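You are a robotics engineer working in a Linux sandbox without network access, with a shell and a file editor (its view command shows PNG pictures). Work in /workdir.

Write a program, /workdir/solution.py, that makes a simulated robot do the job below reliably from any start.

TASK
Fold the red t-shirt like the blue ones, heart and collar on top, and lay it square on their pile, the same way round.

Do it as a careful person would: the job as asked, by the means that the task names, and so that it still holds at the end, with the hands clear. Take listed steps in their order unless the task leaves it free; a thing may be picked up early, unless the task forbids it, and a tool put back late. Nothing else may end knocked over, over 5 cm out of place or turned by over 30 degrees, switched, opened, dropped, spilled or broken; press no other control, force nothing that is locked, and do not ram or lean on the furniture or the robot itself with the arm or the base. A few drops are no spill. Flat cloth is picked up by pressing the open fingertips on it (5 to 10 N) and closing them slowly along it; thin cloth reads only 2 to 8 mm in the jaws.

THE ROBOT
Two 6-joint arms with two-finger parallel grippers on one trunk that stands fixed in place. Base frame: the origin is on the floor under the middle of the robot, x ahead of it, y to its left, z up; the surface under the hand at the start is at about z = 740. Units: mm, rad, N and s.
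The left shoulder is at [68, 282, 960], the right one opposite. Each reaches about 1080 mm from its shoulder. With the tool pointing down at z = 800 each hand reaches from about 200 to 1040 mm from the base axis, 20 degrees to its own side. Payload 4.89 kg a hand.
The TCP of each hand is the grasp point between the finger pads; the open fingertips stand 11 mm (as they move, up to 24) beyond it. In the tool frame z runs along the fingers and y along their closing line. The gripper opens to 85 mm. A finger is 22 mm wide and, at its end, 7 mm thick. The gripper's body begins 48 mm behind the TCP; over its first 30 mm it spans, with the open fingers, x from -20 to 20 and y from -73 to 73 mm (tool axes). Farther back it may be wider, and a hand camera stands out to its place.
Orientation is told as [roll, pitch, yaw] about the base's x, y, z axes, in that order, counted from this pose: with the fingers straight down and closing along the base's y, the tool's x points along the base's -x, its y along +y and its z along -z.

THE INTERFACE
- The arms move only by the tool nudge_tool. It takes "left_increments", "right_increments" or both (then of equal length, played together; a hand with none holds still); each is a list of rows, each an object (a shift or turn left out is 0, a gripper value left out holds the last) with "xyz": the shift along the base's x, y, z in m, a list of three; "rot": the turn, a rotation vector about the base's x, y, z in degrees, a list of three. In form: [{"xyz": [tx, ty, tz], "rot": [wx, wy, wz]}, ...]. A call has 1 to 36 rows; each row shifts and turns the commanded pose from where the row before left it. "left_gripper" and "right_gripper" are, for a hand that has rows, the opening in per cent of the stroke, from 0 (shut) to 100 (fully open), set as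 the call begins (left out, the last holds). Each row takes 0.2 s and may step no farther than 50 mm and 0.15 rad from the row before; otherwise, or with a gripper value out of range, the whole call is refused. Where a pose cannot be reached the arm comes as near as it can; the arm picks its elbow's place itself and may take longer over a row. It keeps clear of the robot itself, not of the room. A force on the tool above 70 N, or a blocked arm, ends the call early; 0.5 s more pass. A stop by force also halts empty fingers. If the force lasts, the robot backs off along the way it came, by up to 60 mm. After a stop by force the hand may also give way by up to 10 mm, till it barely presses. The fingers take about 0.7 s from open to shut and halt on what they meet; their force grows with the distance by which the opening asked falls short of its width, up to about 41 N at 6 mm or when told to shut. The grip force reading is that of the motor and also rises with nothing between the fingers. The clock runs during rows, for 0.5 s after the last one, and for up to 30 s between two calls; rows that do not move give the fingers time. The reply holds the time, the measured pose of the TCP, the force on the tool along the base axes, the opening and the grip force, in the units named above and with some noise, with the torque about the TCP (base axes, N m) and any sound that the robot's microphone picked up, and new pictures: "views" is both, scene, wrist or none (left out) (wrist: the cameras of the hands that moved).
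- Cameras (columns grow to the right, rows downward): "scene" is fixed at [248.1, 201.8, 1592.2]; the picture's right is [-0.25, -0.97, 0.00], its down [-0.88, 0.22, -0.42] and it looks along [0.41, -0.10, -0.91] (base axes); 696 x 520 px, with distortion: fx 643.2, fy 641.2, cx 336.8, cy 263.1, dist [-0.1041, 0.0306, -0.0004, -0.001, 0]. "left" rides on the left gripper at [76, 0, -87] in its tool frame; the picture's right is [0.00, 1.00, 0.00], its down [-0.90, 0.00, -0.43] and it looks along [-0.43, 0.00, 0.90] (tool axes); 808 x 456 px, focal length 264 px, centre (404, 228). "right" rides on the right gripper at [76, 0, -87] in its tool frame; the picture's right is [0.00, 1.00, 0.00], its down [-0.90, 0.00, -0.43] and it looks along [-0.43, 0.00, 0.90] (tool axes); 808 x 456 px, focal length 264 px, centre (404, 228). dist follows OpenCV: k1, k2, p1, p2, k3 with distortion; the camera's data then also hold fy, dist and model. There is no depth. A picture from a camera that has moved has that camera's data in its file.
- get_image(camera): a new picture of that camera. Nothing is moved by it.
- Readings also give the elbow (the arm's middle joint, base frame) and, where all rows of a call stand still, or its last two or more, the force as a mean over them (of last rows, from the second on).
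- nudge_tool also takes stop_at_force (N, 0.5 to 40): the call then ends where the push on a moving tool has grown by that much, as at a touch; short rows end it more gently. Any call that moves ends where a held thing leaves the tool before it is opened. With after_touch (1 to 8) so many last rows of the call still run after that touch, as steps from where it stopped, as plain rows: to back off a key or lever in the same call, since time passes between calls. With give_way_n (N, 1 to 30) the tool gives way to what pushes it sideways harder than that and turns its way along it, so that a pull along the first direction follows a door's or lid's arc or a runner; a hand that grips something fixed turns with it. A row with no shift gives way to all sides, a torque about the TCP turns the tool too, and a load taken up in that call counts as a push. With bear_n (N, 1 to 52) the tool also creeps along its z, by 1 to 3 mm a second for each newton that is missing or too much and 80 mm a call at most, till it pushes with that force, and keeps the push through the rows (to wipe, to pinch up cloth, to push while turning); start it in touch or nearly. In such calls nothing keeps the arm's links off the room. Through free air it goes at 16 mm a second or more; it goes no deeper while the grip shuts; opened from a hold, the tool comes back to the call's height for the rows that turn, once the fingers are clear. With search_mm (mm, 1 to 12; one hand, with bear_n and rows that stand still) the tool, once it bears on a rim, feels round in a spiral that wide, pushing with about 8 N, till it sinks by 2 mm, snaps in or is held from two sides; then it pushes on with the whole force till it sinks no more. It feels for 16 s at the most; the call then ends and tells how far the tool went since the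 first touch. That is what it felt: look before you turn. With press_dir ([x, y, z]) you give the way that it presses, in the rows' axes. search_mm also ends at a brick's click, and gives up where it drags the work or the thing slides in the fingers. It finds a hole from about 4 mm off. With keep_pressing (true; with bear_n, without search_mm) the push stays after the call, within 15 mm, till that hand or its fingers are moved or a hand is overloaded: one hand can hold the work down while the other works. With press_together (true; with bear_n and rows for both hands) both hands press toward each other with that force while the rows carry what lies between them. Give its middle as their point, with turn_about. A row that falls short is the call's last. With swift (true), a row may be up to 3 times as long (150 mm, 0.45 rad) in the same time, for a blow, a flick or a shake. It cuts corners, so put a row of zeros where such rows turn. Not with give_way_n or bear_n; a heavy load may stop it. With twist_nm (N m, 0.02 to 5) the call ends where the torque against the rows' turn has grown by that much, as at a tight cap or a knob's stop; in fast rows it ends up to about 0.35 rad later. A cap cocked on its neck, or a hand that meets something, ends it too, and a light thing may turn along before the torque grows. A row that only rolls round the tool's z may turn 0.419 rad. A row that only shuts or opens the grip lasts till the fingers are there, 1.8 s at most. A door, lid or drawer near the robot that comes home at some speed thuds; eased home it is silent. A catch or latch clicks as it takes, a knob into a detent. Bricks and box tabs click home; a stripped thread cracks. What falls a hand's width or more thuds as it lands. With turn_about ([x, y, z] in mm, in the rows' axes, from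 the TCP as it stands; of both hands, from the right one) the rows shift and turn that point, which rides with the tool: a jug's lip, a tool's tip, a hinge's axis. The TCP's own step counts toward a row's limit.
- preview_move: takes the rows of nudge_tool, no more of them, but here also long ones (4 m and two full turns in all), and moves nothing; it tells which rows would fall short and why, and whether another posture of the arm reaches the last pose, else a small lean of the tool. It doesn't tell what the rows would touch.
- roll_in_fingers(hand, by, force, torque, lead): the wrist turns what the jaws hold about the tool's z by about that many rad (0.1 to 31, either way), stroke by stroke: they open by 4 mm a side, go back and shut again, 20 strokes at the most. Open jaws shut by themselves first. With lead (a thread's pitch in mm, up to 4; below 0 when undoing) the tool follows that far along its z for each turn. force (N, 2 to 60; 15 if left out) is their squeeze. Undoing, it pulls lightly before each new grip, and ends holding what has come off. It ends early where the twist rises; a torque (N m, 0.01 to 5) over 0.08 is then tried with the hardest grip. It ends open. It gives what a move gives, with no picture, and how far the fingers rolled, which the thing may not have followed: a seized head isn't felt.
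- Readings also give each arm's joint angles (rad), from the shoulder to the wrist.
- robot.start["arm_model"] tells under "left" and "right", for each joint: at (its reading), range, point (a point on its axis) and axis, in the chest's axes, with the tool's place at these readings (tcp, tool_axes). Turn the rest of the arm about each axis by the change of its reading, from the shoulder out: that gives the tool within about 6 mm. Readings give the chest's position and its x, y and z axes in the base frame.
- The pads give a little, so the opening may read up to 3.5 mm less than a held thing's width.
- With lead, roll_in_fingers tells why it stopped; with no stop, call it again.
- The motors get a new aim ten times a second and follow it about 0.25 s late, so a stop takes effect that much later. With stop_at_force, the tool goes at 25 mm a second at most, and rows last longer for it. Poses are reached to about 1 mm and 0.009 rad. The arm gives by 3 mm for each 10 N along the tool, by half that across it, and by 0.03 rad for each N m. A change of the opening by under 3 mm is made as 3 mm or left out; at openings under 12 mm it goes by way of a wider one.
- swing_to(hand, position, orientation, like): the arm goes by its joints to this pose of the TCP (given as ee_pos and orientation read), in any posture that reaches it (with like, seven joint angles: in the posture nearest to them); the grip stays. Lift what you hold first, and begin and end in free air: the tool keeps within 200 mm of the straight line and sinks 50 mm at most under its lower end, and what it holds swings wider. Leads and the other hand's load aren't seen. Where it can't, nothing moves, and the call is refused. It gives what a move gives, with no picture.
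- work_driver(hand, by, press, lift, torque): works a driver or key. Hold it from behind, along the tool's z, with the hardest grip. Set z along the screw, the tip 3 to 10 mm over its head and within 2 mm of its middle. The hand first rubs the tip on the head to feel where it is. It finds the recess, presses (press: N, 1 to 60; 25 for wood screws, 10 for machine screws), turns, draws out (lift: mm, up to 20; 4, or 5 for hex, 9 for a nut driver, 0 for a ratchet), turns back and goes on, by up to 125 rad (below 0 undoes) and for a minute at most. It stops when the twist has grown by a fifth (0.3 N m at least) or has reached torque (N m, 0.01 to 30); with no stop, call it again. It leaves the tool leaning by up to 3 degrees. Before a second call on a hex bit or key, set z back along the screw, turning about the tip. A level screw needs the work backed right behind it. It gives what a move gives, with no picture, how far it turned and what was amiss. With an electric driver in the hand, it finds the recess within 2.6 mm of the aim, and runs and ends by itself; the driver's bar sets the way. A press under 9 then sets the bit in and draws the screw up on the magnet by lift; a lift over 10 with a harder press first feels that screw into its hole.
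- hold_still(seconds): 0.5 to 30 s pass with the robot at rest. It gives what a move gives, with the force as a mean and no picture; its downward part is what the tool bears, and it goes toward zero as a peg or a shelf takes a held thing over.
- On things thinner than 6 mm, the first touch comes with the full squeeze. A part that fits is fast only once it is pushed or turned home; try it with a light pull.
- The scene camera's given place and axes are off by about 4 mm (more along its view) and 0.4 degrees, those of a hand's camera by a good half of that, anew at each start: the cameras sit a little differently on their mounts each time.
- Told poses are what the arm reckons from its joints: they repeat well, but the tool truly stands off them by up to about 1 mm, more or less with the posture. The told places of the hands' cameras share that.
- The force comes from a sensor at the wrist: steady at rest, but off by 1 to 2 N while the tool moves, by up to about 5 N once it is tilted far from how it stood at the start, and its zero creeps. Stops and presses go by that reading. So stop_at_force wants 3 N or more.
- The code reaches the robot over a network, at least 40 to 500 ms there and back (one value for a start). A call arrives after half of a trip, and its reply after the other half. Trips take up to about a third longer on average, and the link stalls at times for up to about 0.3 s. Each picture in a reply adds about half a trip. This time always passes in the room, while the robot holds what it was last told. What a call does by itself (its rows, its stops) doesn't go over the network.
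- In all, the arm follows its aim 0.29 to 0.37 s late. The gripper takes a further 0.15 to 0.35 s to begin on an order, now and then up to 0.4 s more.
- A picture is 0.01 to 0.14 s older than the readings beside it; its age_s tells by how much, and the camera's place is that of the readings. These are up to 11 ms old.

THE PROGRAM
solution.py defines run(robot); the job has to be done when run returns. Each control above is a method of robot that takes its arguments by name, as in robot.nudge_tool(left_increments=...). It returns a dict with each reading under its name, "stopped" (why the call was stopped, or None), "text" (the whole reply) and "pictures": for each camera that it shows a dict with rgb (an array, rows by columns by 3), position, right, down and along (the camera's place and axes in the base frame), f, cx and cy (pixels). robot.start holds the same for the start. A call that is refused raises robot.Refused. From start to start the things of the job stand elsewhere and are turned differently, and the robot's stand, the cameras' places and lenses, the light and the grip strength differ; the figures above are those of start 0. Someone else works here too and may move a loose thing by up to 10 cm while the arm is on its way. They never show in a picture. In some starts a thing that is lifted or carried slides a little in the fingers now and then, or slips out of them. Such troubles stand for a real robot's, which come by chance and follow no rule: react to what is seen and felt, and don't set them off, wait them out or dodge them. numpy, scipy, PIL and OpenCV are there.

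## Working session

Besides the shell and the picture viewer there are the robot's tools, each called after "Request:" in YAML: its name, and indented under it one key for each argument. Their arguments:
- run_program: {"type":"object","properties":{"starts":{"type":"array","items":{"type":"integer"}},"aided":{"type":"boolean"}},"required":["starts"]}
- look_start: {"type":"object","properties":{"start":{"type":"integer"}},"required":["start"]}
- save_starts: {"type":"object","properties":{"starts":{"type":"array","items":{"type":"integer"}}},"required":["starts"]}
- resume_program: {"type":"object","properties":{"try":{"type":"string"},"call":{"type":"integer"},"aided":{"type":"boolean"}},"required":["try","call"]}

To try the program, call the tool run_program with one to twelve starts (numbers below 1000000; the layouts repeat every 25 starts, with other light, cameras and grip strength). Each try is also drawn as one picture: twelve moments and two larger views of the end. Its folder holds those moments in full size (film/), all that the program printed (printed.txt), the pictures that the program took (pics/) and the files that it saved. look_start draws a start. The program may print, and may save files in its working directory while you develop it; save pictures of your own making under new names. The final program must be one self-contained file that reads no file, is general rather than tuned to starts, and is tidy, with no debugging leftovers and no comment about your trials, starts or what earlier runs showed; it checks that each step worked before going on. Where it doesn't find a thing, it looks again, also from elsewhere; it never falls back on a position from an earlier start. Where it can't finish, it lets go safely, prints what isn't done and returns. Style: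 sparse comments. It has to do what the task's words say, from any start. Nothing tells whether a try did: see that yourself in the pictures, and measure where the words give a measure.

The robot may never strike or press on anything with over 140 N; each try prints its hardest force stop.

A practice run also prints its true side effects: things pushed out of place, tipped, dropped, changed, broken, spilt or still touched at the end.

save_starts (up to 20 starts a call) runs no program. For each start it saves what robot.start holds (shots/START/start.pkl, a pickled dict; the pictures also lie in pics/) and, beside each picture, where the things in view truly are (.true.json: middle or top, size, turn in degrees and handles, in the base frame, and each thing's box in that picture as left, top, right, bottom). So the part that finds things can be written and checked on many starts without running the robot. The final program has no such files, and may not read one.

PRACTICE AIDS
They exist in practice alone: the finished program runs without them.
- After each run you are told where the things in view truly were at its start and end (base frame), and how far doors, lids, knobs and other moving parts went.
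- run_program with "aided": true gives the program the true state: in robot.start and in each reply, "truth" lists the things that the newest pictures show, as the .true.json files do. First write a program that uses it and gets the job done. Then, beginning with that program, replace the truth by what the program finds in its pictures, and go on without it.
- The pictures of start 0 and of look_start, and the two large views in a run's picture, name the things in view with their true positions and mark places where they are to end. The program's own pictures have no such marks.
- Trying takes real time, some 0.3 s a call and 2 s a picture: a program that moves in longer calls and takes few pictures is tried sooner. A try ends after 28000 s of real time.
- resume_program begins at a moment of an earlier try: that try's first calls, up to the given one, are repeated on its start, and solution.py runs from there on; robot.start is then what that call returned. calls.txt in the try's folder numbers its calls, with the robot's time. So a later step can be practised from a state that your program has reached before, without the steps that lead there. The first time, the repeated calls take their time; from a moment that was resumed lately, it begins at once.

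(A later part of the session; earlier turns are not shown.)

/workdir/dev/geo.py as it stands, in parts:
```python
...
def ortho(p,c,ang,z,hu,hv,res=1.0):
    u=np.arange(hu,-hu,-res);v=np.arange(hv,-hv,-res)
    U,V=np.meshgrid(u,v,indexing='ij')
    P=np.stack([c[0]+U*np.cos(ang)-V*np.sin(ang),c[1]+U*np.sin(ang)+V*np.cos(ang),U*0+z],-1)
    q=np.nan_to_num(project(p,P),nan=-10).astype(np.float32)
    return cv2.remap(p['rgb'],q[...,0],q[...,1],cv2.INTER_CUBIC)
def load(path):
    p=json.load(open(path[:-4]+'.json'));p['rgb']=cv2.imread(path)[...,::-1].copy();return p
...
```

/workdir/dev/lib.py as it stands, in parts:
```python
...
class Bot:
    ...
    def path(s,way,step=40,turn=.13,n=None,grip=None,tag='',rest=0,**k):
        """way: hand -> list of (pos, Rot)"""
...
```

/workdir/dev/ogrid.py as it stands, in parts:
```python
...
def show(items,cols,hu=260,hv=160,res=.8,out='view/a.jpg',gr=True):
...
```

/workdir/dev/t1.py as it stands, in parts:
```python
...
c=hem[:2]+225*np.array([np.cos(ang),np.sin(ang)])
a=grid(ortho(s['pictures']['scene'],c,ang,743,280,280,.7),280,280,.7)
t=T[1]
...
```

```bash
cd /workdir && cat dev/geo.py dev/ogrid.py dev/kin.py dev/sheet.py mk.sh; ls runs/007* | head -50
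```

```text
import cv2,numpy as np,json,pickle
def project(p,P):
    d=np.asarray(P,float)-np.asarray(p['position'])
    x=d@np.asarray(p['right']);y=d@np.asarray(p['down']);z=d@np.asarray(p['along'])
    z=np.where(z>1,z,np.nan)
    x=x/z;y=y/z
    if p.get('dist') is not None:
        k1,k2,p1,p2,k3=p['dist'];r2=x*x+y*y
        g=1+k1*r2+k2*r2*r2+k3*r2**3
        x,y=x*g+2*p1*x*y+p2*(r2+2*x*x),y*g+p1*(r2+2*y*y)+2*p2*x*y
    return np.stack([p['cx']+p['f']*x,p['cy']+p.get('fy',p['f'])*y],-1)
def ortho(p,c,ang,z,hu,hv,res=1.0):
    u=np.arange(hu,-hu,-res);v=np.arange(hv,-hv,-res)
    U,V=np.meshgrid(u,v,indexing='ij')
    P=np.stack([c[0]+U*np.cos(ang)-V*np.sin(ang),c[1]+U*np.sin(ang)+V*np.cos(ang),U*0+z],-1)
    q=np.nan_to_num(project(p,P),nan=-10).astype(np.float32)
    return cv2.remap(p['rgb'],q[...,0],q[...,1],cv2.INTER_CUBIC)
def load(path):
    p=json.load(open(path[:-4]+'.json'));p['rgb']=cv2.imread(path)[...,::-1].copy();return p
def grid(im,hu,hv,res,step=50):
    im=im.copy()
    for u in range(-int(hu//step)*step,int(hu)+1,step):
        r=int((hu-u)/res);cv2.line(im,(0,r),(im.shape[1],r),(0,255,255) if u==0 else (90,140,90),1);cv2.putText(im,str(u),(2,r-2),0,.35,(255,255,255),1)
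    for v in range(-int(hv//step)*step,int(hv)+1,step):
        r=int((hv-v)/res);cv2.line(im,(r,0),(r,im.shape[0]),(0,255,255) if v==0 else (90,140,90),1);cv2.putText(im,str(v),(r+2,10),0,.35,(255,255,255),1)
    return im
import sys,glob;sys.path.insert(0,'dev')
from geo import *
def show(items,cols,hu=260,hv=160,res=.8,out='view/a.jpg',gr=True):
    ims=[]
    for path,x,y,ang,z in items:
        p=load(path)
        im=ortho(p,[x,y],np.radians(ang),z,hu,hv,res)
        im=np.clip(255*(im/255.*1.3)**.8,0,255).astype(np.uint8)
        if gr: im=grid(im,hu,hv,res)
        cv2.putText(im,path[5:-4].replace('/pics',''),(5,im.shape[0]-6),0,.45,(0,255,0),1); ims.append(im)
    while len(ims)%cols: ims.append(ims[0]*0)
    cv2.imwrite(out,np.vstack([np.hstack(ims[i:i+cols]) for i in range(0,len(ims),cols)])[...,::-1],[1,85])
import numpy as np
from scipy.spatial.transform import Rotation as Rot
SIDE={'left':1,'right':-1}
def skeleton(h,p,R):
    s=SIDE[h]; B=np.array([60,420.*s,960]); t=-R.apply([0,0,1]); w=p-242*t
    d=w-B; phi=np.arctan2(d[1],d[0])+s*np.arcsin(min(1,134/np.hypot(d[0],d[1])))
    e=np.array([np.cos(phi),np.sin(phi),0]); n=np.array([-e[1],e[0],0]); a=np.cross(t,n); a/=np.linalg.norm(a)
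    W=w-99.7*a; r,z=(W-B)@e,W[2]-960; L=np.hypot(r,z); Lc=min(L,816.9)
    q=np.arctan2(z,r)+np.arccos((425**2+Lc**2-392**2)/(2*425*Lc))
    E=B+425*(np.cos(q)*e+[0,0,np.sin(q)]); i=-s*n
    return L,np.array([B+138*i,E+138*i,E+7*i,W-127*i,W,w,p])
def segd(P,Q):
    k=np.linspace(0,1,13)[:,None,None]
    A=(P[:-1]+k*(P[1:]-P[:-1]));Bq=(Q[:-1]+k*(Q[1:]-Q[:-1]))
    D=np.linalg.norm(A[:,:,None,None]-Bq[None,None],axis=-1).min(axis=(0,2))
    i,j=np.unravel_index(D.argmin(),D.shape); return D.min(),i,j
def check(l,r):
    a,P=skeleton('left',*l); b,Q=skeleton('right',*r)
    return round(a),round(b),segd(P,Q),'minY',round(Q[:,1].min())
if __name__=='__main__':
    E=lambda *o:Rot.from_euler('xyz',o); A=np.array
    print(skeleton('left',A([588.3,316.1,1014.4]),E(0,0,0)))
    print('fail5',check((A([858.3,231.2,881.2]),E(0,0,0)),(A([468.3,223.4,870.1]),E(0,0,0))))
    print('fail5b',check((A([859.3,239.2,890.2]),E(0,0,0)),(A([468.8,228,875]),E(0,0,0))))
    print('up5',check((A([862.8,289.6,859]),E(0,0,0)),(A([472.2,295.9,854.6]),E(0,0,0))))
    print('lay5',check((A([862.4,278.2,777.7]),E(0,0,0)),(A([471.9,285.5,777.1]),E(0,0,0))))
    print('lift5',check((A([858.3,86,932]),E(0,0,0)),(A([468,92,932]),E(0,0,0))))
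    print('exp1',check((A([757,229,900]),E(0,0,0)),(A([372,177,900]),E(0,0,0))))
    print('p3',check((A([578,164,776]),E(0,0,0)),(A([596.6,25.4,776]),E(0,0,0))))
    print('pile0',check((A([391.2,-223.4,850.4]),E(0.37,-0.003,-1.574)),(A([393.6,-374.8,852.5]),E(-0.349,0.004,1.572))))
    print('wall18',check((A([519,329,1043]),E(0,0,0)),(A([497.7,-433.3,825.1]),E(0.698,0.002,0.092))))
    print('wall0',check((A([519,329,1043]),E(0,0,0)),(A([470.1,-436.3,953.7]),E(0.054,-0.415,1.285))))
    print(skeleton('right',A([393.6,-374.8,852.5]),E(-0.349,0.004,1.572))[1].round())
    print(skeleton('left',A([391.2,-223.4,850.4]),E(0.37,-0.003,-1.574))[1].round())
import sys,cv2,numpy as np,glob
run=glob.glob(f'runs/{sys.argv[1]}' if '_' in sys.argv[1] else f'runs/{sys.argv[1]}_*')[0]; cols=int(sys.argv[2]); w=int(sys.argv[3]); names=sys.argv[4:]
ims=[]
for n in names:
    for f in sorted(glob.glob(f'{run}/pics/{n}*.png')+glob.glob(f'{run}/{n}*.png')+glob.glob(f'{run}/{n}*.jpg')):
        if f.endswith('film.png'): continue
        im=cv2.imread(f); im=cv2.resize(im,(w,int(w*im.shape[0]/im.shape[1])),interpolation=cv2.INTER_AREA)
        im=np.clip(255*(im/255.)**.75,0,255).astype(np.uint8)
        cv2.putText(im,f.split('/')[-1][:-4],(5,15),0,.5,(0,255,0),1); ims.append(im)
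rows=[]
for i in range(0,len(ims),cols):
    r=ims[i:i+cols]; h=max(a.shape[0] for a in r)
    r=[np.pad(a,((0,h-a.shape[0]),(0,0),(0,0))) for a in r]
    r=np.hstack(r); rows.append(np.pad(r,((0,0),(0,cols*w-r.shape[1]),(0,0))))
cv2.imwrite('view/s.jpg',np.vstack(rows),[1,85])
#!/bin/sh
cat dev/lib.py "$@" > solution.py
runs/007_start0:
calls.txt
film
film.png
pics
printed.txt
solution.py

runs/007_start12:
calls.txt
film
film.png
pics
printed.txt
solution.py

runs/007_start18:
calls.txt
film
film.png
pics
printed.txt
solution.py

runs/007_start5:
calls.txt
film
film.png
pics
printed.txt
solution.py
```

View /workdir/runs/007_start0/film.png

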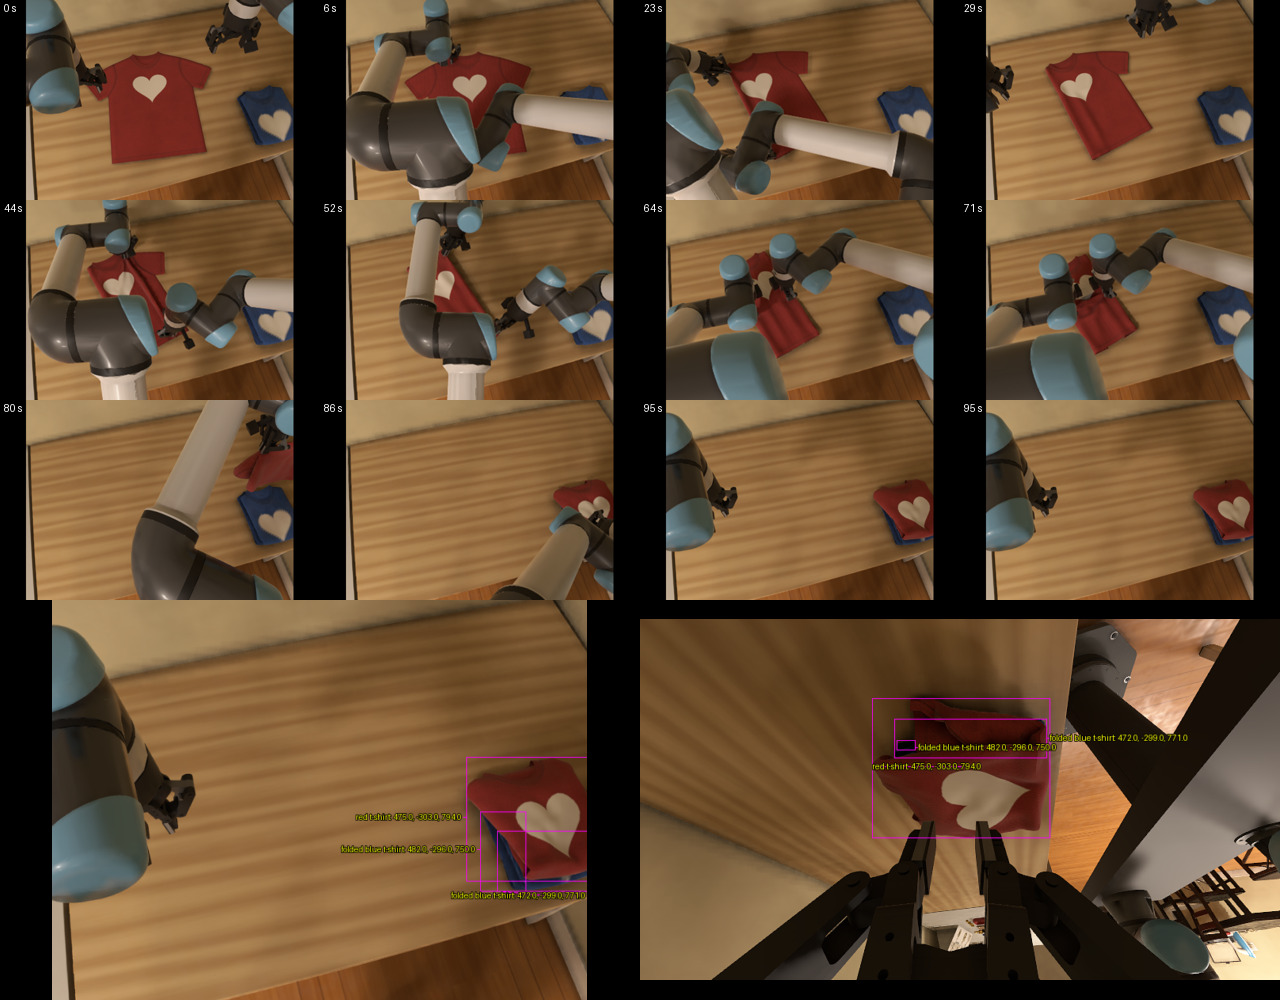

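```bash
cd /workdir && cat runs/007_start0/calls.txt; ls runs/007_start0/pics | grep png; cat shots/13/pics/*scene*.true.json | head -80
```

```text
1 2.2 s nudge_tool
2 4.9 s nudge_tool
3 6.3 s nudge_tool
4 8.3 s nudge_tool
5 14.6 s nudge_tool
6 18.4 s nudge_tool
7 22.6 s nudge_tool
8 24.2 s nudge_tool
9 26.8 s nudge_tool
10 29.2 s nudge_tool
11 32.1 s nudge_tool
12 34.2 s nudge_tool
13 35.6 s nudge_tool
14 37.7 s nudge_tool
15 43.9 s nudge_tool
16 47.5 s nudge_tool
17 52.0 s nudge_tool
18 53.6 s nudge_tool
19 54.6 s nudge_tool
20 57.9 s nudge_tool
21 62.2 s nudge_tool
22 64.3 s nudge_tool
23 70.5 s nudge_tool
24 73.9 s nudge_tool
25 79.8 s nudge_tool
26 84.3 s nudge_tool
27 85.9 s nudge_tool
28 87.0 s nudge_tool
29 90.6 s nudge_tool
30 94.7 s nudge_tool
000_left.png
000_right.png
000_scene.png
006_left.png
006_right.png
008_left.png
008_right.png
009_left.png
009_right.png
013_left.png
013_right.png
013_scene.png
019_left.png
019_right.png
021_left.png
021_right.png
022_left.png
022_right.png
026_left.png
026_right.png
026_scene.png
030_left.png
030_right.png
032_left.png
032_right.png
032_scene.png
033_left.png
033_right.png
033_scene.png
034_left.png
034_right.png
038_left.png
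038_right.png
038_scene.png
039_right.png
039_scene.png
{"time_s": 0.0, "things": [{"name": "red t-shirt", "centre": [686.0, 30.0, 742.0], "corners": [[412.0, 111.0, 742.0], [522.0, -203.0, 742.0], [877.0, -171.0, 743.0], [711.0, 306.0, 743.0]], "top_z": 748.0, "own_corners": [[412.0, 111.0, 742.0], [522.0, -203.0, 742.0], [877.0, -171.0, 743.0], [711.0, 306.0, 743.0]], "lies_open": 1.0, "neck": [877.0, 97.0, 742.0], "box": [210, 249, 498, 513]}, {"name": "folded blue t-shirt", "centre": [718.0, -439.0, 771.0], "size": [189.0, 229.0, 21.0], "yaw": -118.0, "tilt": 0, "foot_top_z": [761.0, 782.0], "box": [15, 299, 154, 438]}, {"name": "folded blue t-shirt", "centre": [726.0, -436.0, 750.0], "size": [189.0, 229.0, 21.0], "yaw": -121.0, "tilt": 0, "foot_top_z": [738.0, 762.0], "box": [28, 349, 159, 445]}]}
```

```bash
cd /workdir && ls runs/007_start12/pics | grep png | tr '\n' ' '; cat runs/007_start12/printed.txt | cut -c1-420 | sed -n '1,200p' | grep -A2 -E "p3|lift3|carry3|lay3|look|side" | head -70; python3 dev/sheet.py 007_start12 3 600 030_ 032_ 033_ 034_ 038_ 039_
```

```text
000_left.png 000_right.png 000_scene.png 006_left.png 006_right.png 008_left.png 008_right.png 009_left.png 009_right.png 013_left.png 013_right.png 013_scene.png 019_left.png 019_right.png 021_left.png 021_right.png 022_left.png 022_right.png 026_left.png 026_right.png 026_scene.png 030_left.png 030_right.png 031_left.png 031_right.png 031_scene.png 032_left.png 032_right.png 032_scene.png 033_left.png 033_right.png 037_left.png 037_right.png 037_scene.png 038_right.png 038_scene.png 043_right.png 044_right.png 044_scene.png 045_right.png 045_scene.png 046_right.png 050_left.png 050_right.png 050_scene.png 051_right.png 051_scene.png [look] t=28.5 real=184 stop=None 
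     l [549.1, 321.4, 1064.3] o[-0.003, -0.002, 0.194] F[-0.1, 0.0, 0.0] w19.2 f0.0 
     r [633.0, -100.8, 1064.6] o[0.0, -0.005, 0.196] F[0.2, 0.4, 0.2] w18.5 f0.2
--
[look] t=58.5 real=323 stop=None 
     l [543.0, 328.8, 1063.9] o[-0.007, -0.009, 0.206] F[0.1, -0.3, 0.4] w18.5 f0.0 
     r [630.9, -91.8, 1063.4] o[-0.002, -0.002, 0.204] F[-0.9, 0.4, 0.5] w18.9 f0.1
--
[p3 bear] t=65.0 real=345 stop=None 
     l [600.1, 164.7, 766.5] o[0.007, 0.007, -1.366] F[-0.9, 0.4, 5.2] w42.5 f0.1 
     r [630.5, 19.5, 767.0] o[-0.002, -0.002, 1.775] F[-0.1, 0.3, 5.5] w42.9 f0.6
[p3 close] t=67.7 real=376 stop=None 
     l [601.1, 164.5, 768.9] o[0.007, 0.009, -1.366] F[-1.0, 0.4, 7.8] w6.7 f24.0 
     r [630.9, 19.7, 768.8] o[0.0, -0.002, 1.777] F[1.2, -0.3, 6.2] w7.0 f23.4
[lift3] t=70.8 real=418 stop=None 
     l [598.2, 167.1, 985.8] o[-0.002, 0.0, -1.365] F[0.7, -0.4, -0.3] w6.3 f23.2 
     r [629.2, 17.5, 985.0] o[0.003, -0.002, 1.776] F[-0.3, 0.6, 0.6] w6.7 f22.4
[carry3] t=73.9 real=441 stop=None 
     l [708.5, 105.4, 988.7] o[-0.002, -0.002, -1.49] F[0.1, -0.4, -0.4] w5.9 f23.6 
     r [721.4, -47.2, 989.1] o[-0.002, 0.003, 1.646] F[-0.2, 0.7, 0.1] w6.7 f22.6
[lay3] t=79.2 real=487 stop=None 
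     l [485.1, 88.3, 785.2] o[-0.002, -0.002, -1.497] F[0.3, -0.1, 0.5] w5.9 f22.6 
     r [495.8, -63.8, 785.1] o[-0.003, 0.003, 1.646] F[0.1, 1.1, 0.7] w6.7 f23.0
--
[look] t=86.5 real=519 stop=None 
     l [520.5, 330.3, 1045.0] o[-0.004, -0.002, 0.003] F[0.0, 0.0, 0.5] w25.2 f0.0 
     r [592.9, -19.2, 1044.9] o[-0.005, 0.002, 0.08] F[0.5, 0.4, 0.5] w25.9 f0.0
--
[side] t=90.3 real=523 stop=None 
     l [520.7, 330.0, 1044.6] o[-0.002, -0.002, 0.002] F[0.2, 0.2, 0.2] w25.2 f0.0 
     r [604.3, -161.3, 930.4] o[0.003, -0.503, 1.648] F[1.0, 0.2, 2.3] w25.9 f0.0
--
[look] t=121.3 real=686 stop=None 
     l [519.7, 329.6, 1044.7] o[-0.002, -0.002, 0.002] F[0.4, 0.0, 0.3] w25.2 f0.1 
     r [505.1, -395.3, 1043.9] o[0.0, 0.004, -0.047] F[0.6, 0.3, 0.8] w29.6 f0.0
--
[side] t=125.1 real=689 stop=stopped in row 10 (right hand): the arm was blocked (forearm on something outside); the commanded pose is now the measured one 
     l [519.7, 329.6, 1044.7] o[-0.002, -0.002, 0.002] F[0.4, 0.1, 0.1] w25.2 f0.1 
     r [500.9, -459.1, 981.6] o[0.114, -0.279, 0.801] F[0.4, 0.9, 0.3] w29.6 f0.1
```

View /workdir/view/s.jpg

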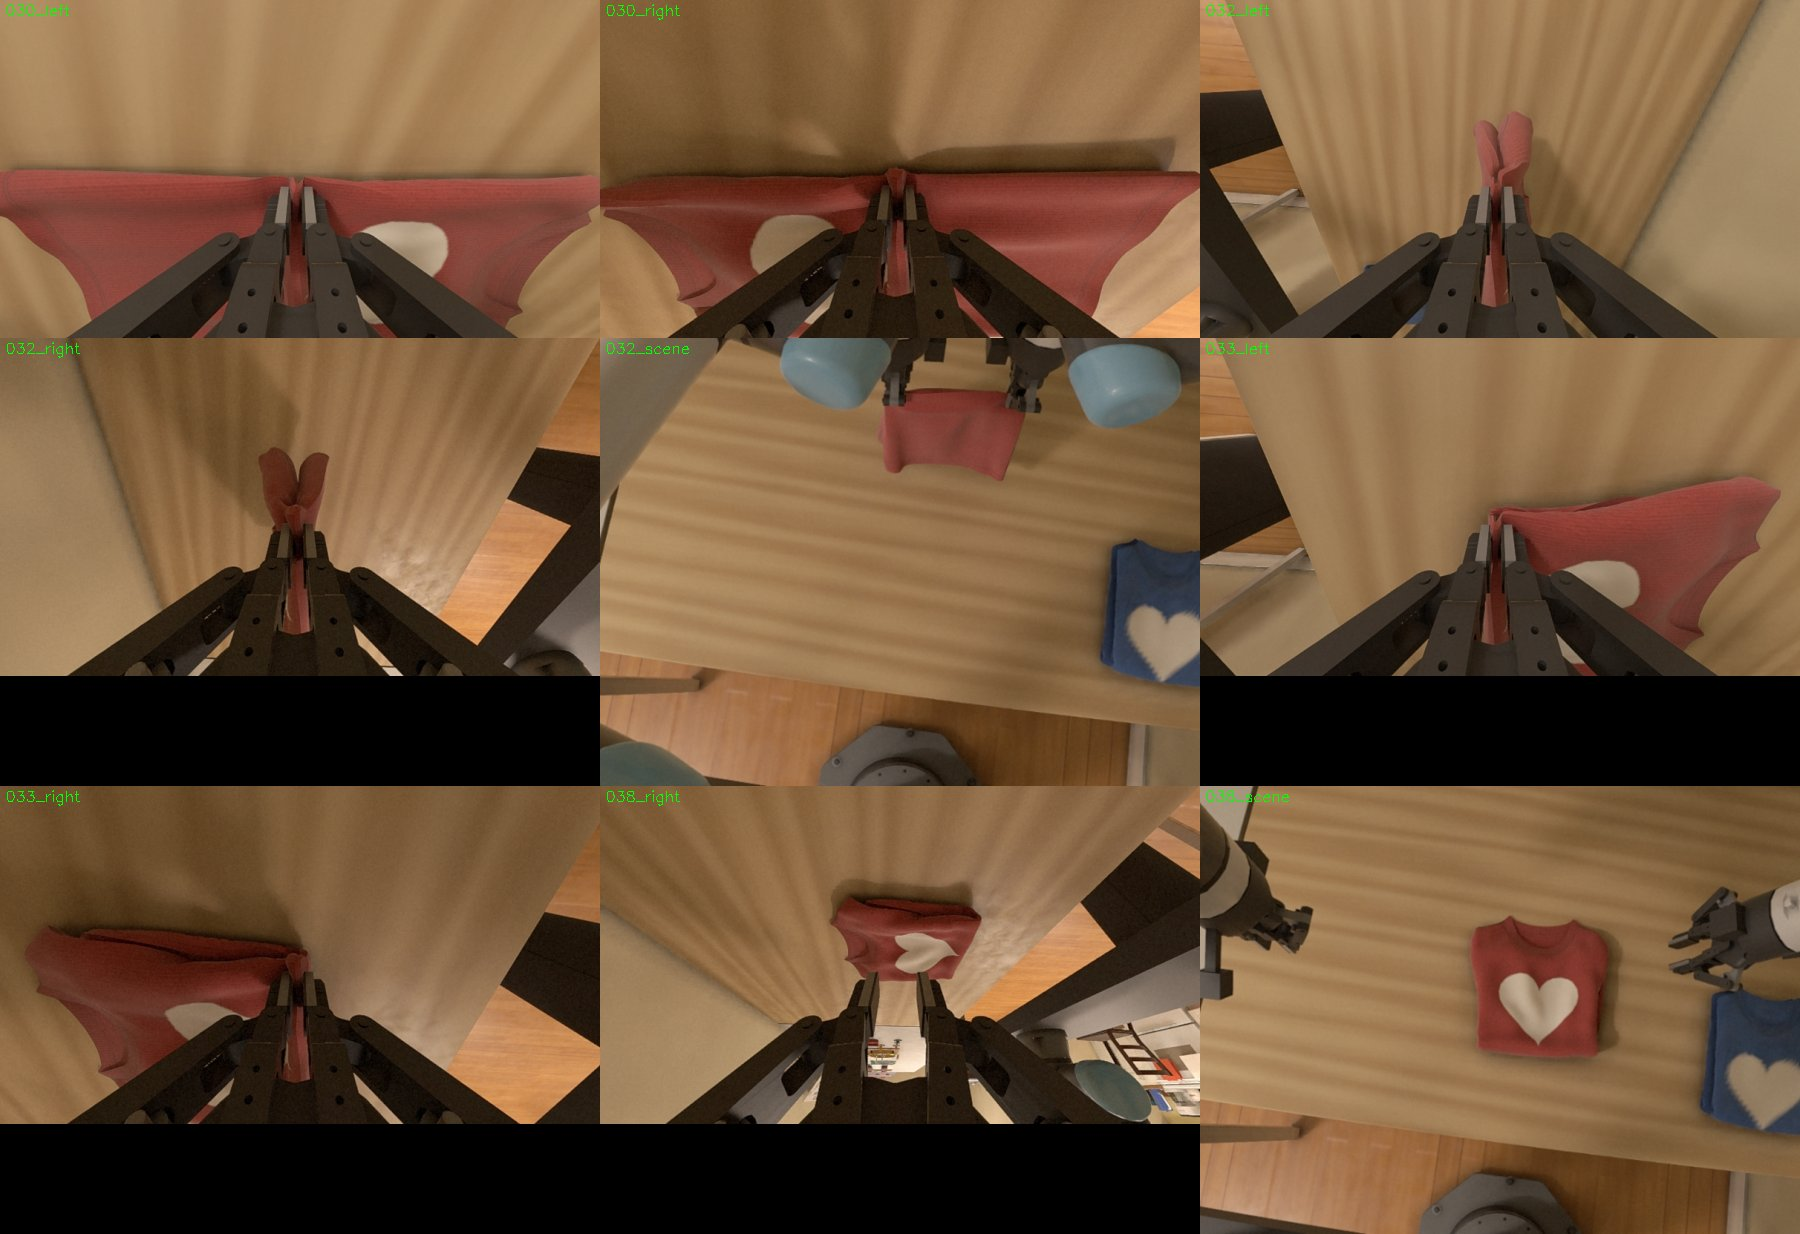

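```bash
cd /workdir && cat > dev/t3.py <<'E'
import json,glob,numpy as np
for n in range(25):
    T={}
    for f in sorted(glob.glob(f'shots/{n}/pics/*.true.json')):
        for t in json.load(open(f))['things']:
            if t['name'].startswith('red t'): T['r']=t
            elif 'blue' in t['name'] and t['centre'][2]>760: T['b']=t
    r=T.get('r');b=T.get('b')
    if not b or not r: print(n,'missing',list(T)); continue
    oc=np.array(r['own_corners']);hem=(oc[0]+oc[1])/2;nk=np.array(r['neck']);ang=np.arctan2(*(nk-hem)[1::-1]);c=hem[:2]+225*np.array([np.cos(ang),np.sin(ang)])
    a=np.radians((b['yaw']+90+90)%180-90);P=np.array(b['centre'][:2])
    xy=lambda u,v:P+[u*np.cos(a)-v*np.sin(a),u*np.sin(a)+v*np.cos(a)]
    L=lambda u,v:round(np.linalg.norm(xy(u,v)-[60,420]));R=lambda u,v:round(np.linalg.norm(xy(u,v)-[60,-420]))
    d=xy(100,70)-[60,420];dd=np.degrees(np.arctan2(d[1],d[0])-a)
    print(n,'shirt',c.round(),round(np.degrees(ang)),'pile',P,round(np.degrees(a)),'L farleft',L(110,70),'nearleft',L(-100,70),'nearright',L(-100,-75),'dir',round(dd),'R nearright',R(-100,-70),r['centre'][:2])
E
python3 dev/t3.py; python3 -c "
import pickle;s=pickle.load(open('shots/0/start.pkl','rb'));print(s['arm_model']['left'])"
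```

```text
0 shirt [646. 111.] -7 pile [ 472. -299.] 0 L farleft 833 nearleft 720 nearright 853 dir -52 R nearright 316 [652.0, 110.0]
1 shirt [729.  93.] 3 pile [ 714. -356.] -8 L farleft 1057 nearleft 894 nearright 998 dir -35 R nearright 545 [735.0, 93.0]
2 shirt [590. 157.] 10 pile [ 579. -353.] 27 L farleft 883 nearleft 854 nearright 999 dir -76 R nearright 463 [596.0, 158.0]
3 shirt [618.  -9.] -1 pile [ 557. -456.] -9 L farleft 1029 nearleft 891 nearright 1011 dir -45 R nearright 397 [624.0, -9.0]
4 shirt [641.  19.] 24 pile [ 553. -452.] 17 L farleft 965 nearleft 915 nearright 1059 dir -71 R nearright 437 [647.0, 22.0]
5 shirt [671.  67.] -3 pile [ 574. -333.] -1 L farleft 927 nearleft 798 nearright 924 dir -47 R nearright 413 [678.0, 67.0]
6 shirt [682.  81.] 7 pile [ 658. -320.] -13 L farleft 1002 nearleft 830 nearright 927 dir -31 R nearright 488 [688.0, 82.0]
7 shirt [691. 112.] 8 pile [ 684. -352.] 22 L farleft 966 nearleft 900 nearright 1042 dir -66 R nearright 559 [697.0, 113.0]
8 shirt [634.  94.] 21 pile [ 688. -343.] 12 L farleft 985 nearleft 882 nearright 1016 dir -55 R nearright 545 [640.0, 96.0]
9 shirt [660. -76.] 4 pile [ 679. -471.] 25 L farleft 1042 nearleft 1003 nearright 1147 dir -74 R nearright 580 [666.0, -76.0]
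10 shirt [644.   2.] 8 pile [ 540. -465.] -10 L farleft 1029 nearleft 890 nearright 1011 dir -45 R nearright 382 [651.0, 3.0]
11 shirt [667. -37.] 2 pile [ 645. -564.] 18 L farleft 1108 nearleft 1058 nearright 1201 dir -71 R nearright 566 [673.0, -37.0]
12 shirt [635.  94.] 11 pile [ 507. -355.] -3 L farleft 905 nearleft 783 nearright 912 dir -49 R nearright 343 [641.0, 95.0]
13 shirt [679.  28.] 19 pile [ 718. -439.] -28 L farleft 1158 nearleft 962 nearright 1028 dir -19 R nearright 538 [686.0, 30.0]
14 shirt [661. 120.] 11 pile [ 681. -330.] 30 L farleft 931 nearleft 892 nearright 1037 dir -74 R nearright 570 [667.0, 121.0]
15 shirt [585. -21.] 10 pile [ 562. -406.] -23 L farleft 1022 nearleft 845 nearright 937 dir -29 R nearright 383 [591.0, -20.0]
16 shirt [621. -27.] 4 pile [ 577. -437.] -5 L farleft 1017 nearleft 886 nearright 1010 dir -47 R nearright 419 [628.0, -27.0]
17 shirt [694. -64.] 4 pile [ 593. -377.] 0 L farleft 971 nearleft 846 nearright 974 dir -49 R nearright 434 [700.0, -63.0]
18 shirt [591. 114.] 8 pile [ 490. -332.] 5 L farleft 859 nearleft 763 nearright 901 dir -57 R nearright 337 [597.0, 115.0]
19 shirt [683.  20.] -1 pile [ 655. -389.] 33 L farleft 948 nearleft 933 nearright 1078 dir -80 R nearright 555 [690.0, 20.0]
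20 shirt [582. -12.] 8 pile [ 659. -402.] 33 L farleft 960 nearleft 947 nearright 1092 dir -81 R nearright 561 [588.0, -11.0]
21 shirt [678.  56.] 14 pile [ 627. -393.] 19 L farleft 962 nearleft 900 nearright 1042 dir -67 R nearright 500 [685.0, 58.0]
22 shirt [652. -37.] -4 pile [ 556. -442.] 16 L farleft 961 nearleft 906 nearright 1050 dir -69 R nearright 435 [659.0, -38.0]
23 shirt [668.  61.] -1 pile [ 678. -422.] 34 L farleft 985 nearleft 975 nearright 1120 dir -82 R nearright 586 [675.0, 61.0]
24 shirt [658. -21.] 6 pile [ 706. -418.] -24 L farleft 1127 nearleft 937 nearright 1012 dir -23 R nearright 527 [664.0, -20.0]
{'at': [-0.0569, 0.11956, 0.0, 1.77657, 1.89438, 1.57149, -0.0569], 'range': [[-2.96706, 2.96706], [-1.65806, 1.95477], [0.0, 0.0], [0.03491, 2.86234], [-1.15192, 4.76475], [-2.96706, 2.96706], [-3.05433, 3.05433]], 'point': [[60.0, 420.0, 0.0], [67.8, 282.2, 0.0], [67.8, 282.2, 0.0], [111.0, 415.9, 422.0], [481.8, 437.0, 296.7], [489.1, 310.2, 296.7], [588.7, 316.0, 196.5]], 'axis': [[0.0, 0.0, -1.0], [-0.0568, 0.9984, 0.0], [0.0, 0.0, 0.0], [-0.0568, 0.9984, 0.0], [0.0568, -0.9984, 0.0], [0.9984, 0.0568, -0.0019], [0.0019, -0.0006, 1.0]], 'slides': [False, False, False, False, False, False, False], 'tcp': [588.4, 316.1, 54.4], 'tool_axes': [[-1.0, 0.0001, 0.0019], [0.0001, 1.0, 0.0006], [-0.0019, 0.0006, -1.0]]}
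```

```bash
cd /workdir && python3 - <<'E'
import cv2,numpy as np
rows=[]
for run,names in (('007_start0',['032_left','032_right','033_left','033_right','034_right']),('007_start18',['032_left','032_right','033_left','033_right','034_right']),('007_start12',['031_left','031_right','032_left','032_right','033_right'])):
    r=[]
    for n in names:
        im=cv2.imread(f'runs/{run}/pics/{n}.png')
        if im is None: im=np.zeros((456,808,3),np.uint8)
        c=im[110:290,314:494] if n[:3]!=names[-1][:3] else cv2.resize(im[60:420,20:790],(180,180))
        c=cv2.resize(c,(360,360),interpolation=cv2.INTER_CUBIC); c=np.clip(255*(c/255.*1.3)**.7,0,255).astype(np.uint8)
        cv2.putText(c,run[4:]+' '+n,(4,14),0,.5,(0,255,0),1); r.append(c)
    rows.append(np.hstack(r))
cv2.imwrite('view/a.jpg',np.vstack(rows),[1,85])
E
ls runs/007_start18/pics | grep png | tr '\n' ' '
```

```text
000_left.png 000_right.png 000_scene.png 006_left.png 006_right.png 008_left.png 008_right.png 009_left.png 009_right.png 013_left.png 013_right.png 013_scene.png 019_left.png 019_right.png 021_left.png 021_right.png 022_left.png 022_right.png 026_left.png 026_right.png 026_scene.png 030_left.png 030_right.png 031_left.png 031_right.png 031_scene.png 032_left.png 032_right.png 032_scene.png 033_left.png 033_right.png 037_left.png 037_right.png 037_scene.png 038_right.png 038_scene.png 043_right.png 044_right.png 044_scene.png 045_right.png 045_scene.png 046_right.png 046_scene.png 047_right.png 047_scene.png 050_left.png 050_right.png 050_scene.png 051_right.png 051_scene.png [ WARN:0@0.198] global loadsave.cpp:275 findDecoder imread_('runs/007_start18/pics/034_right.png'): can't open/read file: check file path/integrity
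```

View /workdir/view/a.jpg

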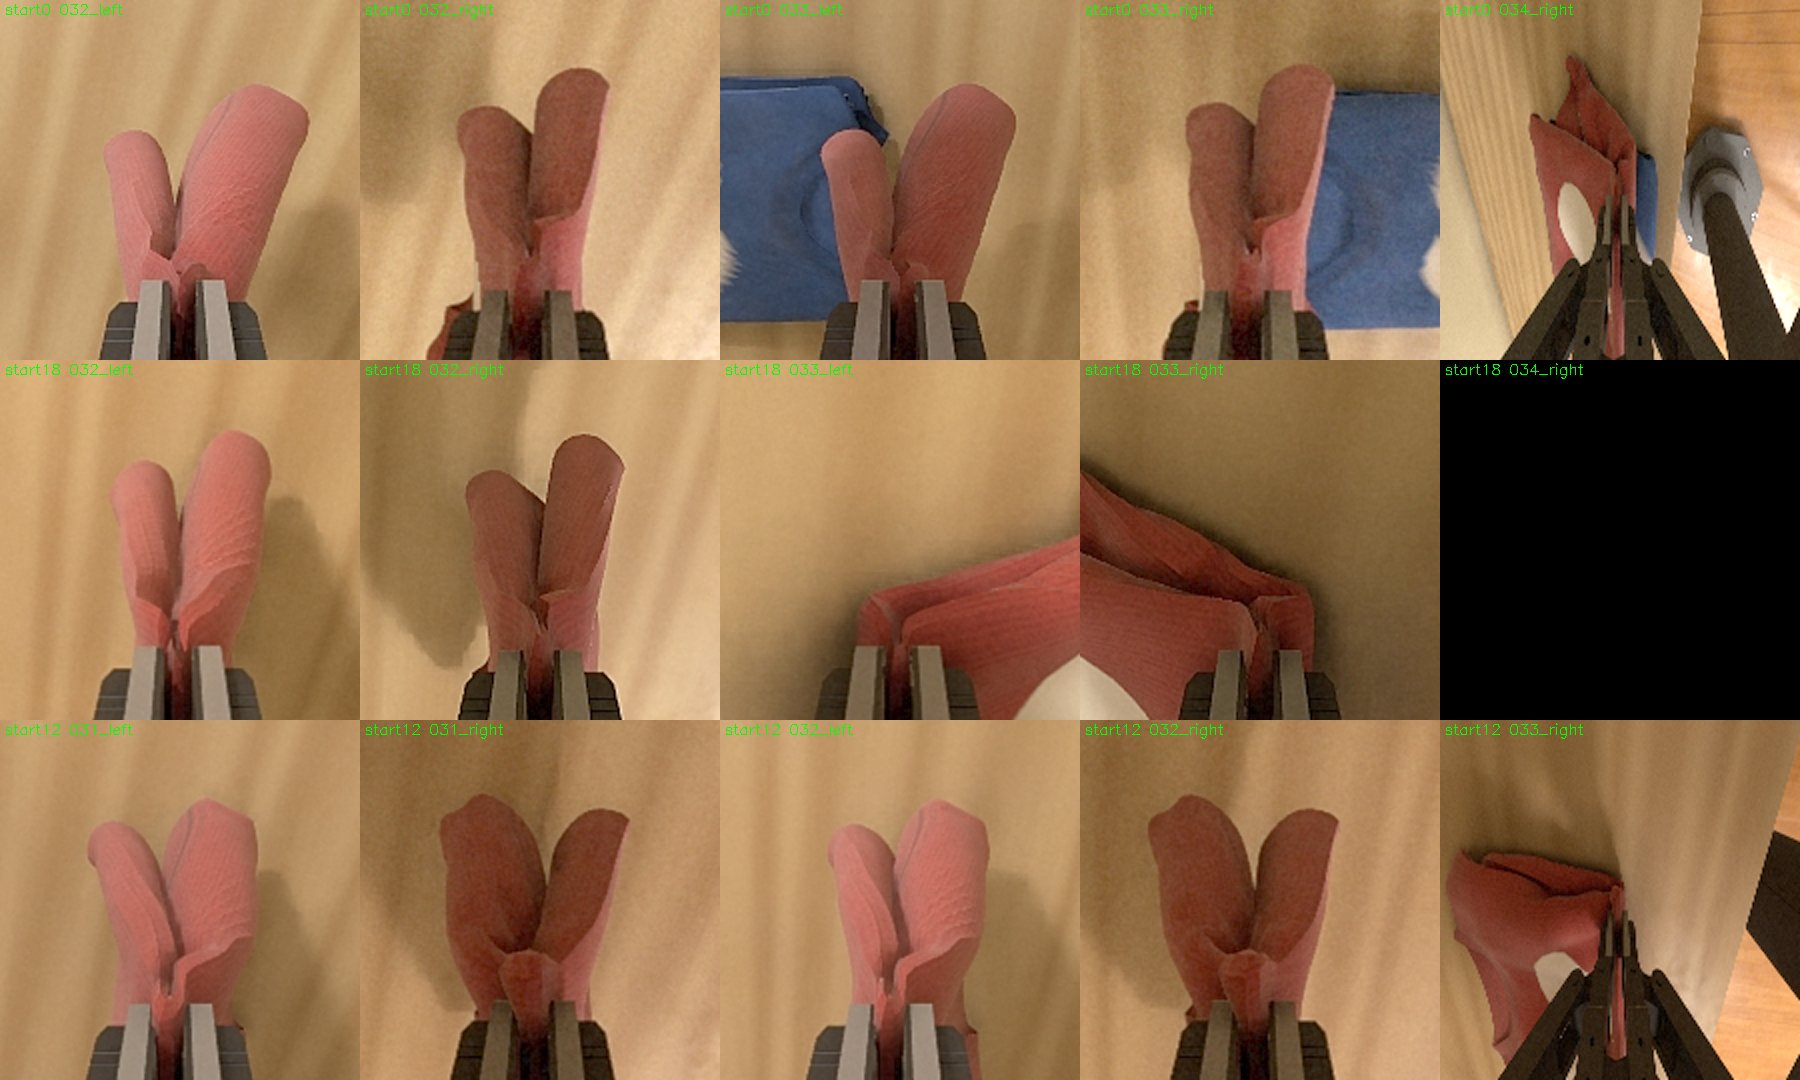

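```bash
cd /workdir && grep -E "^\{'name|^\[\[|^ \[|^F2|^target" runs/007_start12/printed.txt | cut -c1-520; python3 - <<'E'
import sys;sys.path.insert(0,'dev')
from ogrid import *
show([('runs/007_start12/pics/037_right.png',590,20,4.3,765),('runs/007_start12/pics/037_scene.png',590,20,4.3,765),('runs/007_start12/pics/037_scene.png',507,-355,-3,782),('runs/007_start12/pics/026_right.png',590,100,11.5,750)],4,hu=240,hv=150,res=.65)
E
```

```text
target (10, 0) [632.75445647 104.08626481]
{'name': 'red t-shirt', 'centre': [644.0, 81.0, 745.0], 'corners': [[399.0, 150.0, 763.0], [445.0, -95.0, 742.0], [802.0, -110.0, 742.0], [812.0, 228.0, 757.0]], 'top_z': 769.0, 'own_corners': [[402.0, 100.0, 742.0], [445.0, -95.0, 742.0], [802.0, -110.0, 742.0], [753.0, 70.0, 741.0]], 'lies_open': 0.77, 'neck': [834.0, 155.0, 742.0]}
F2 [629.41410881 112.27280576] 0.20588784717616948 [632.75445647 104.08626481] 0.19581506895544734
{'name': 'red t-shirt', 'centre': [640.0, 95.0, 747.0], 'corners': [[398.0, 146.0, 750.0], [434.0, -41.0, 758.0], [848.0, 63.0, 758.0], [808.0, 222.0, 749.0]], 'top_z': 766.0, 'own_corners': [[405.0, 93.0, 742.0], [422.0, 18.0, 741.0], [742.0, 167.0, 745.0], [743.0, 107.0, 753.0]], 'lies_open': 0.54, 'neck': [834.0, 138.0, 742.0]}
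{'name': 'red t-shirt', 'centre': [571.0, 16.0, 753.0], 'corners': [[468.0, 102.0, 757.0], [480.0, -84.0, 764.0], [670.0, -89.0, 744.0], [668.0, 132.0, 752.0]], 'top_z': 777.0, 'own_corners': [[643.0, 86.0, 750.0], [634.0, -46.0, 758.0], [630.0, 39.0, 757.0], [626.0, 17.0, 745.0]], 'lies_open': 0.31, 'neck': [689.0, 24.0, 742.0]}
[[-115.35225472   91.11452865]
 [-117.65167614  -95.25798183]
 [  71.40534824 -114.81409427]
 [  86.35942213  105.68845826]]
{'name': 'red t-shirt', 'centre': [499.0, -351.0, 800.0], 'corners': [[389.0, -386.0, 806.0], [586.0, -463.0, 806.0], [585.0, -236.0, 762.0], [423.0, -282.0, 795.0]], 'top_z': 834.0, 'own_corners': [[580.0, -344.0, 783.0], [539.0, -390.0, 783.0], [576.0, -355.0, 798.0], [587.0, -320.0, 785.0]], 'lies_open': 0.27, 'neck': [599.0, -380.0, 812.0]}
```

View /workdir/view/a.jpg

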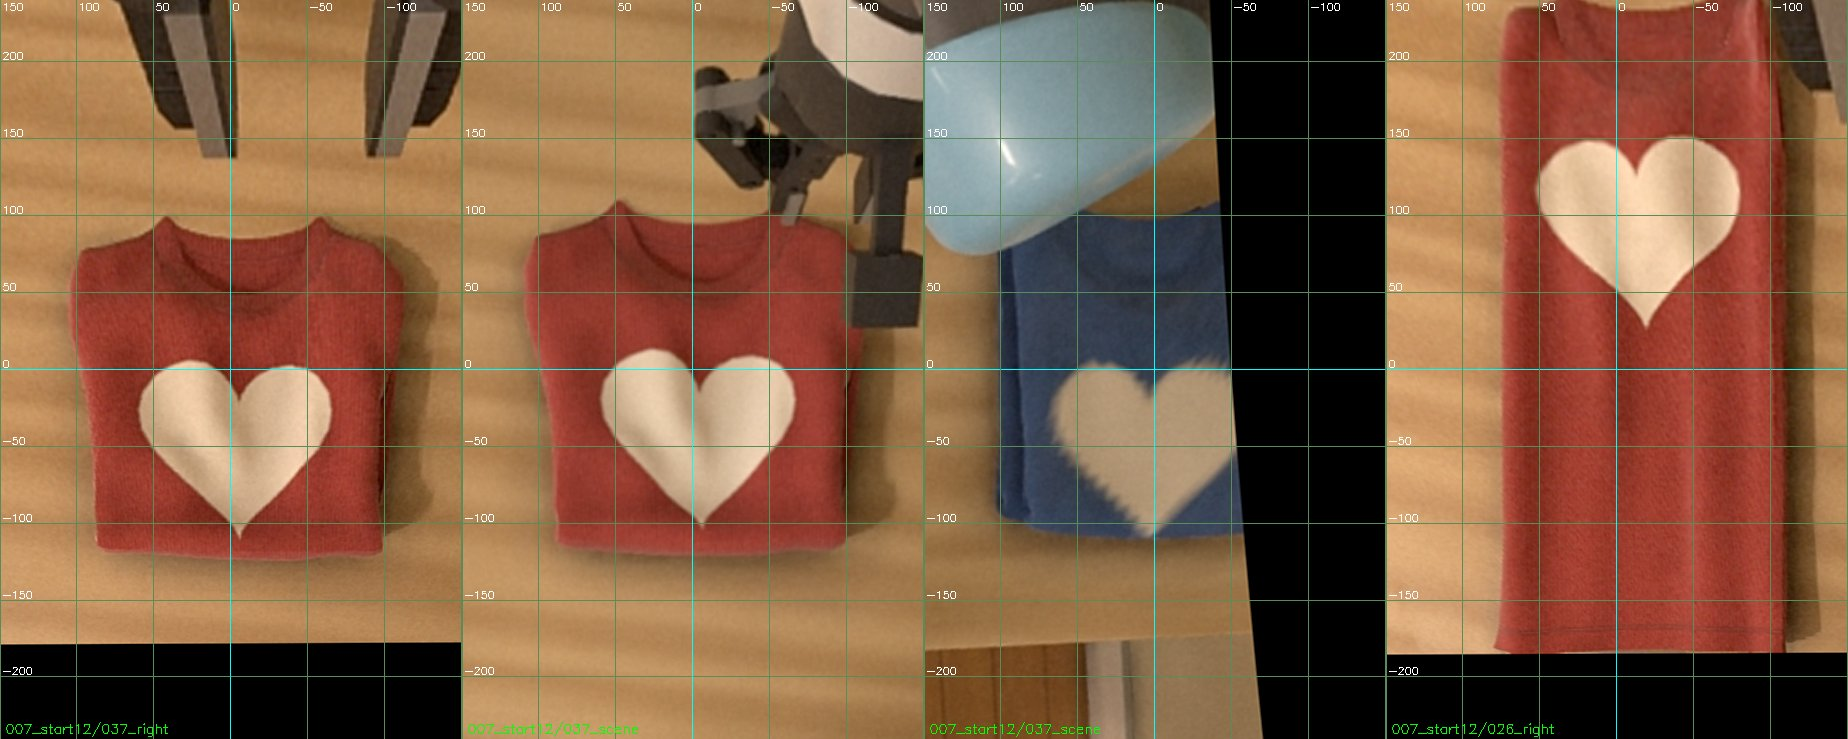

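```bash
cd /workdir && cat > dev/t4.py <<'E'
import sys;sys.path.insert(0,'dev')
from geo import *
import glob
ims=[]
for n in range(25):
    s=pickle.load(open(f'shots/{n}/start.pkl','rb'))
    out=None
    for k in ('scene','right','left'):
        im=ortho(s['pictures'][k],[680,-150],0,740,480,800,4.4)
        if out is None: out=im
        else:
            m=out.max(2)==0; out[m]=im[m]
    out=np.clip(255*(out/255.*1.3)**.8,0,255).astype(np.uint8)
    for y in (-800,-700,-600,0,400):
        c=int((800-(y+150))/4.4); cv2.line(out,(c,0),(c,out.shape[0]),(0,255,0),1)
    for x in (400,1000):
        r=int((480-(x-680))/4.4); cv2.line(out,(0,r),(out.shape[1],r),(0,255,0),1)
    cv2.putText(out,str(n),(3,14),0,.55,(255,255,255),2); ims.append(out)
cv2.imwrite('view/a.jpg',np.vstack([np.hstack(ims[i:i+5]) for i in range(0,25,5)])[...,::-1],[1,85])
E
python3 dev/t4.py
```

```text
(no output)
```

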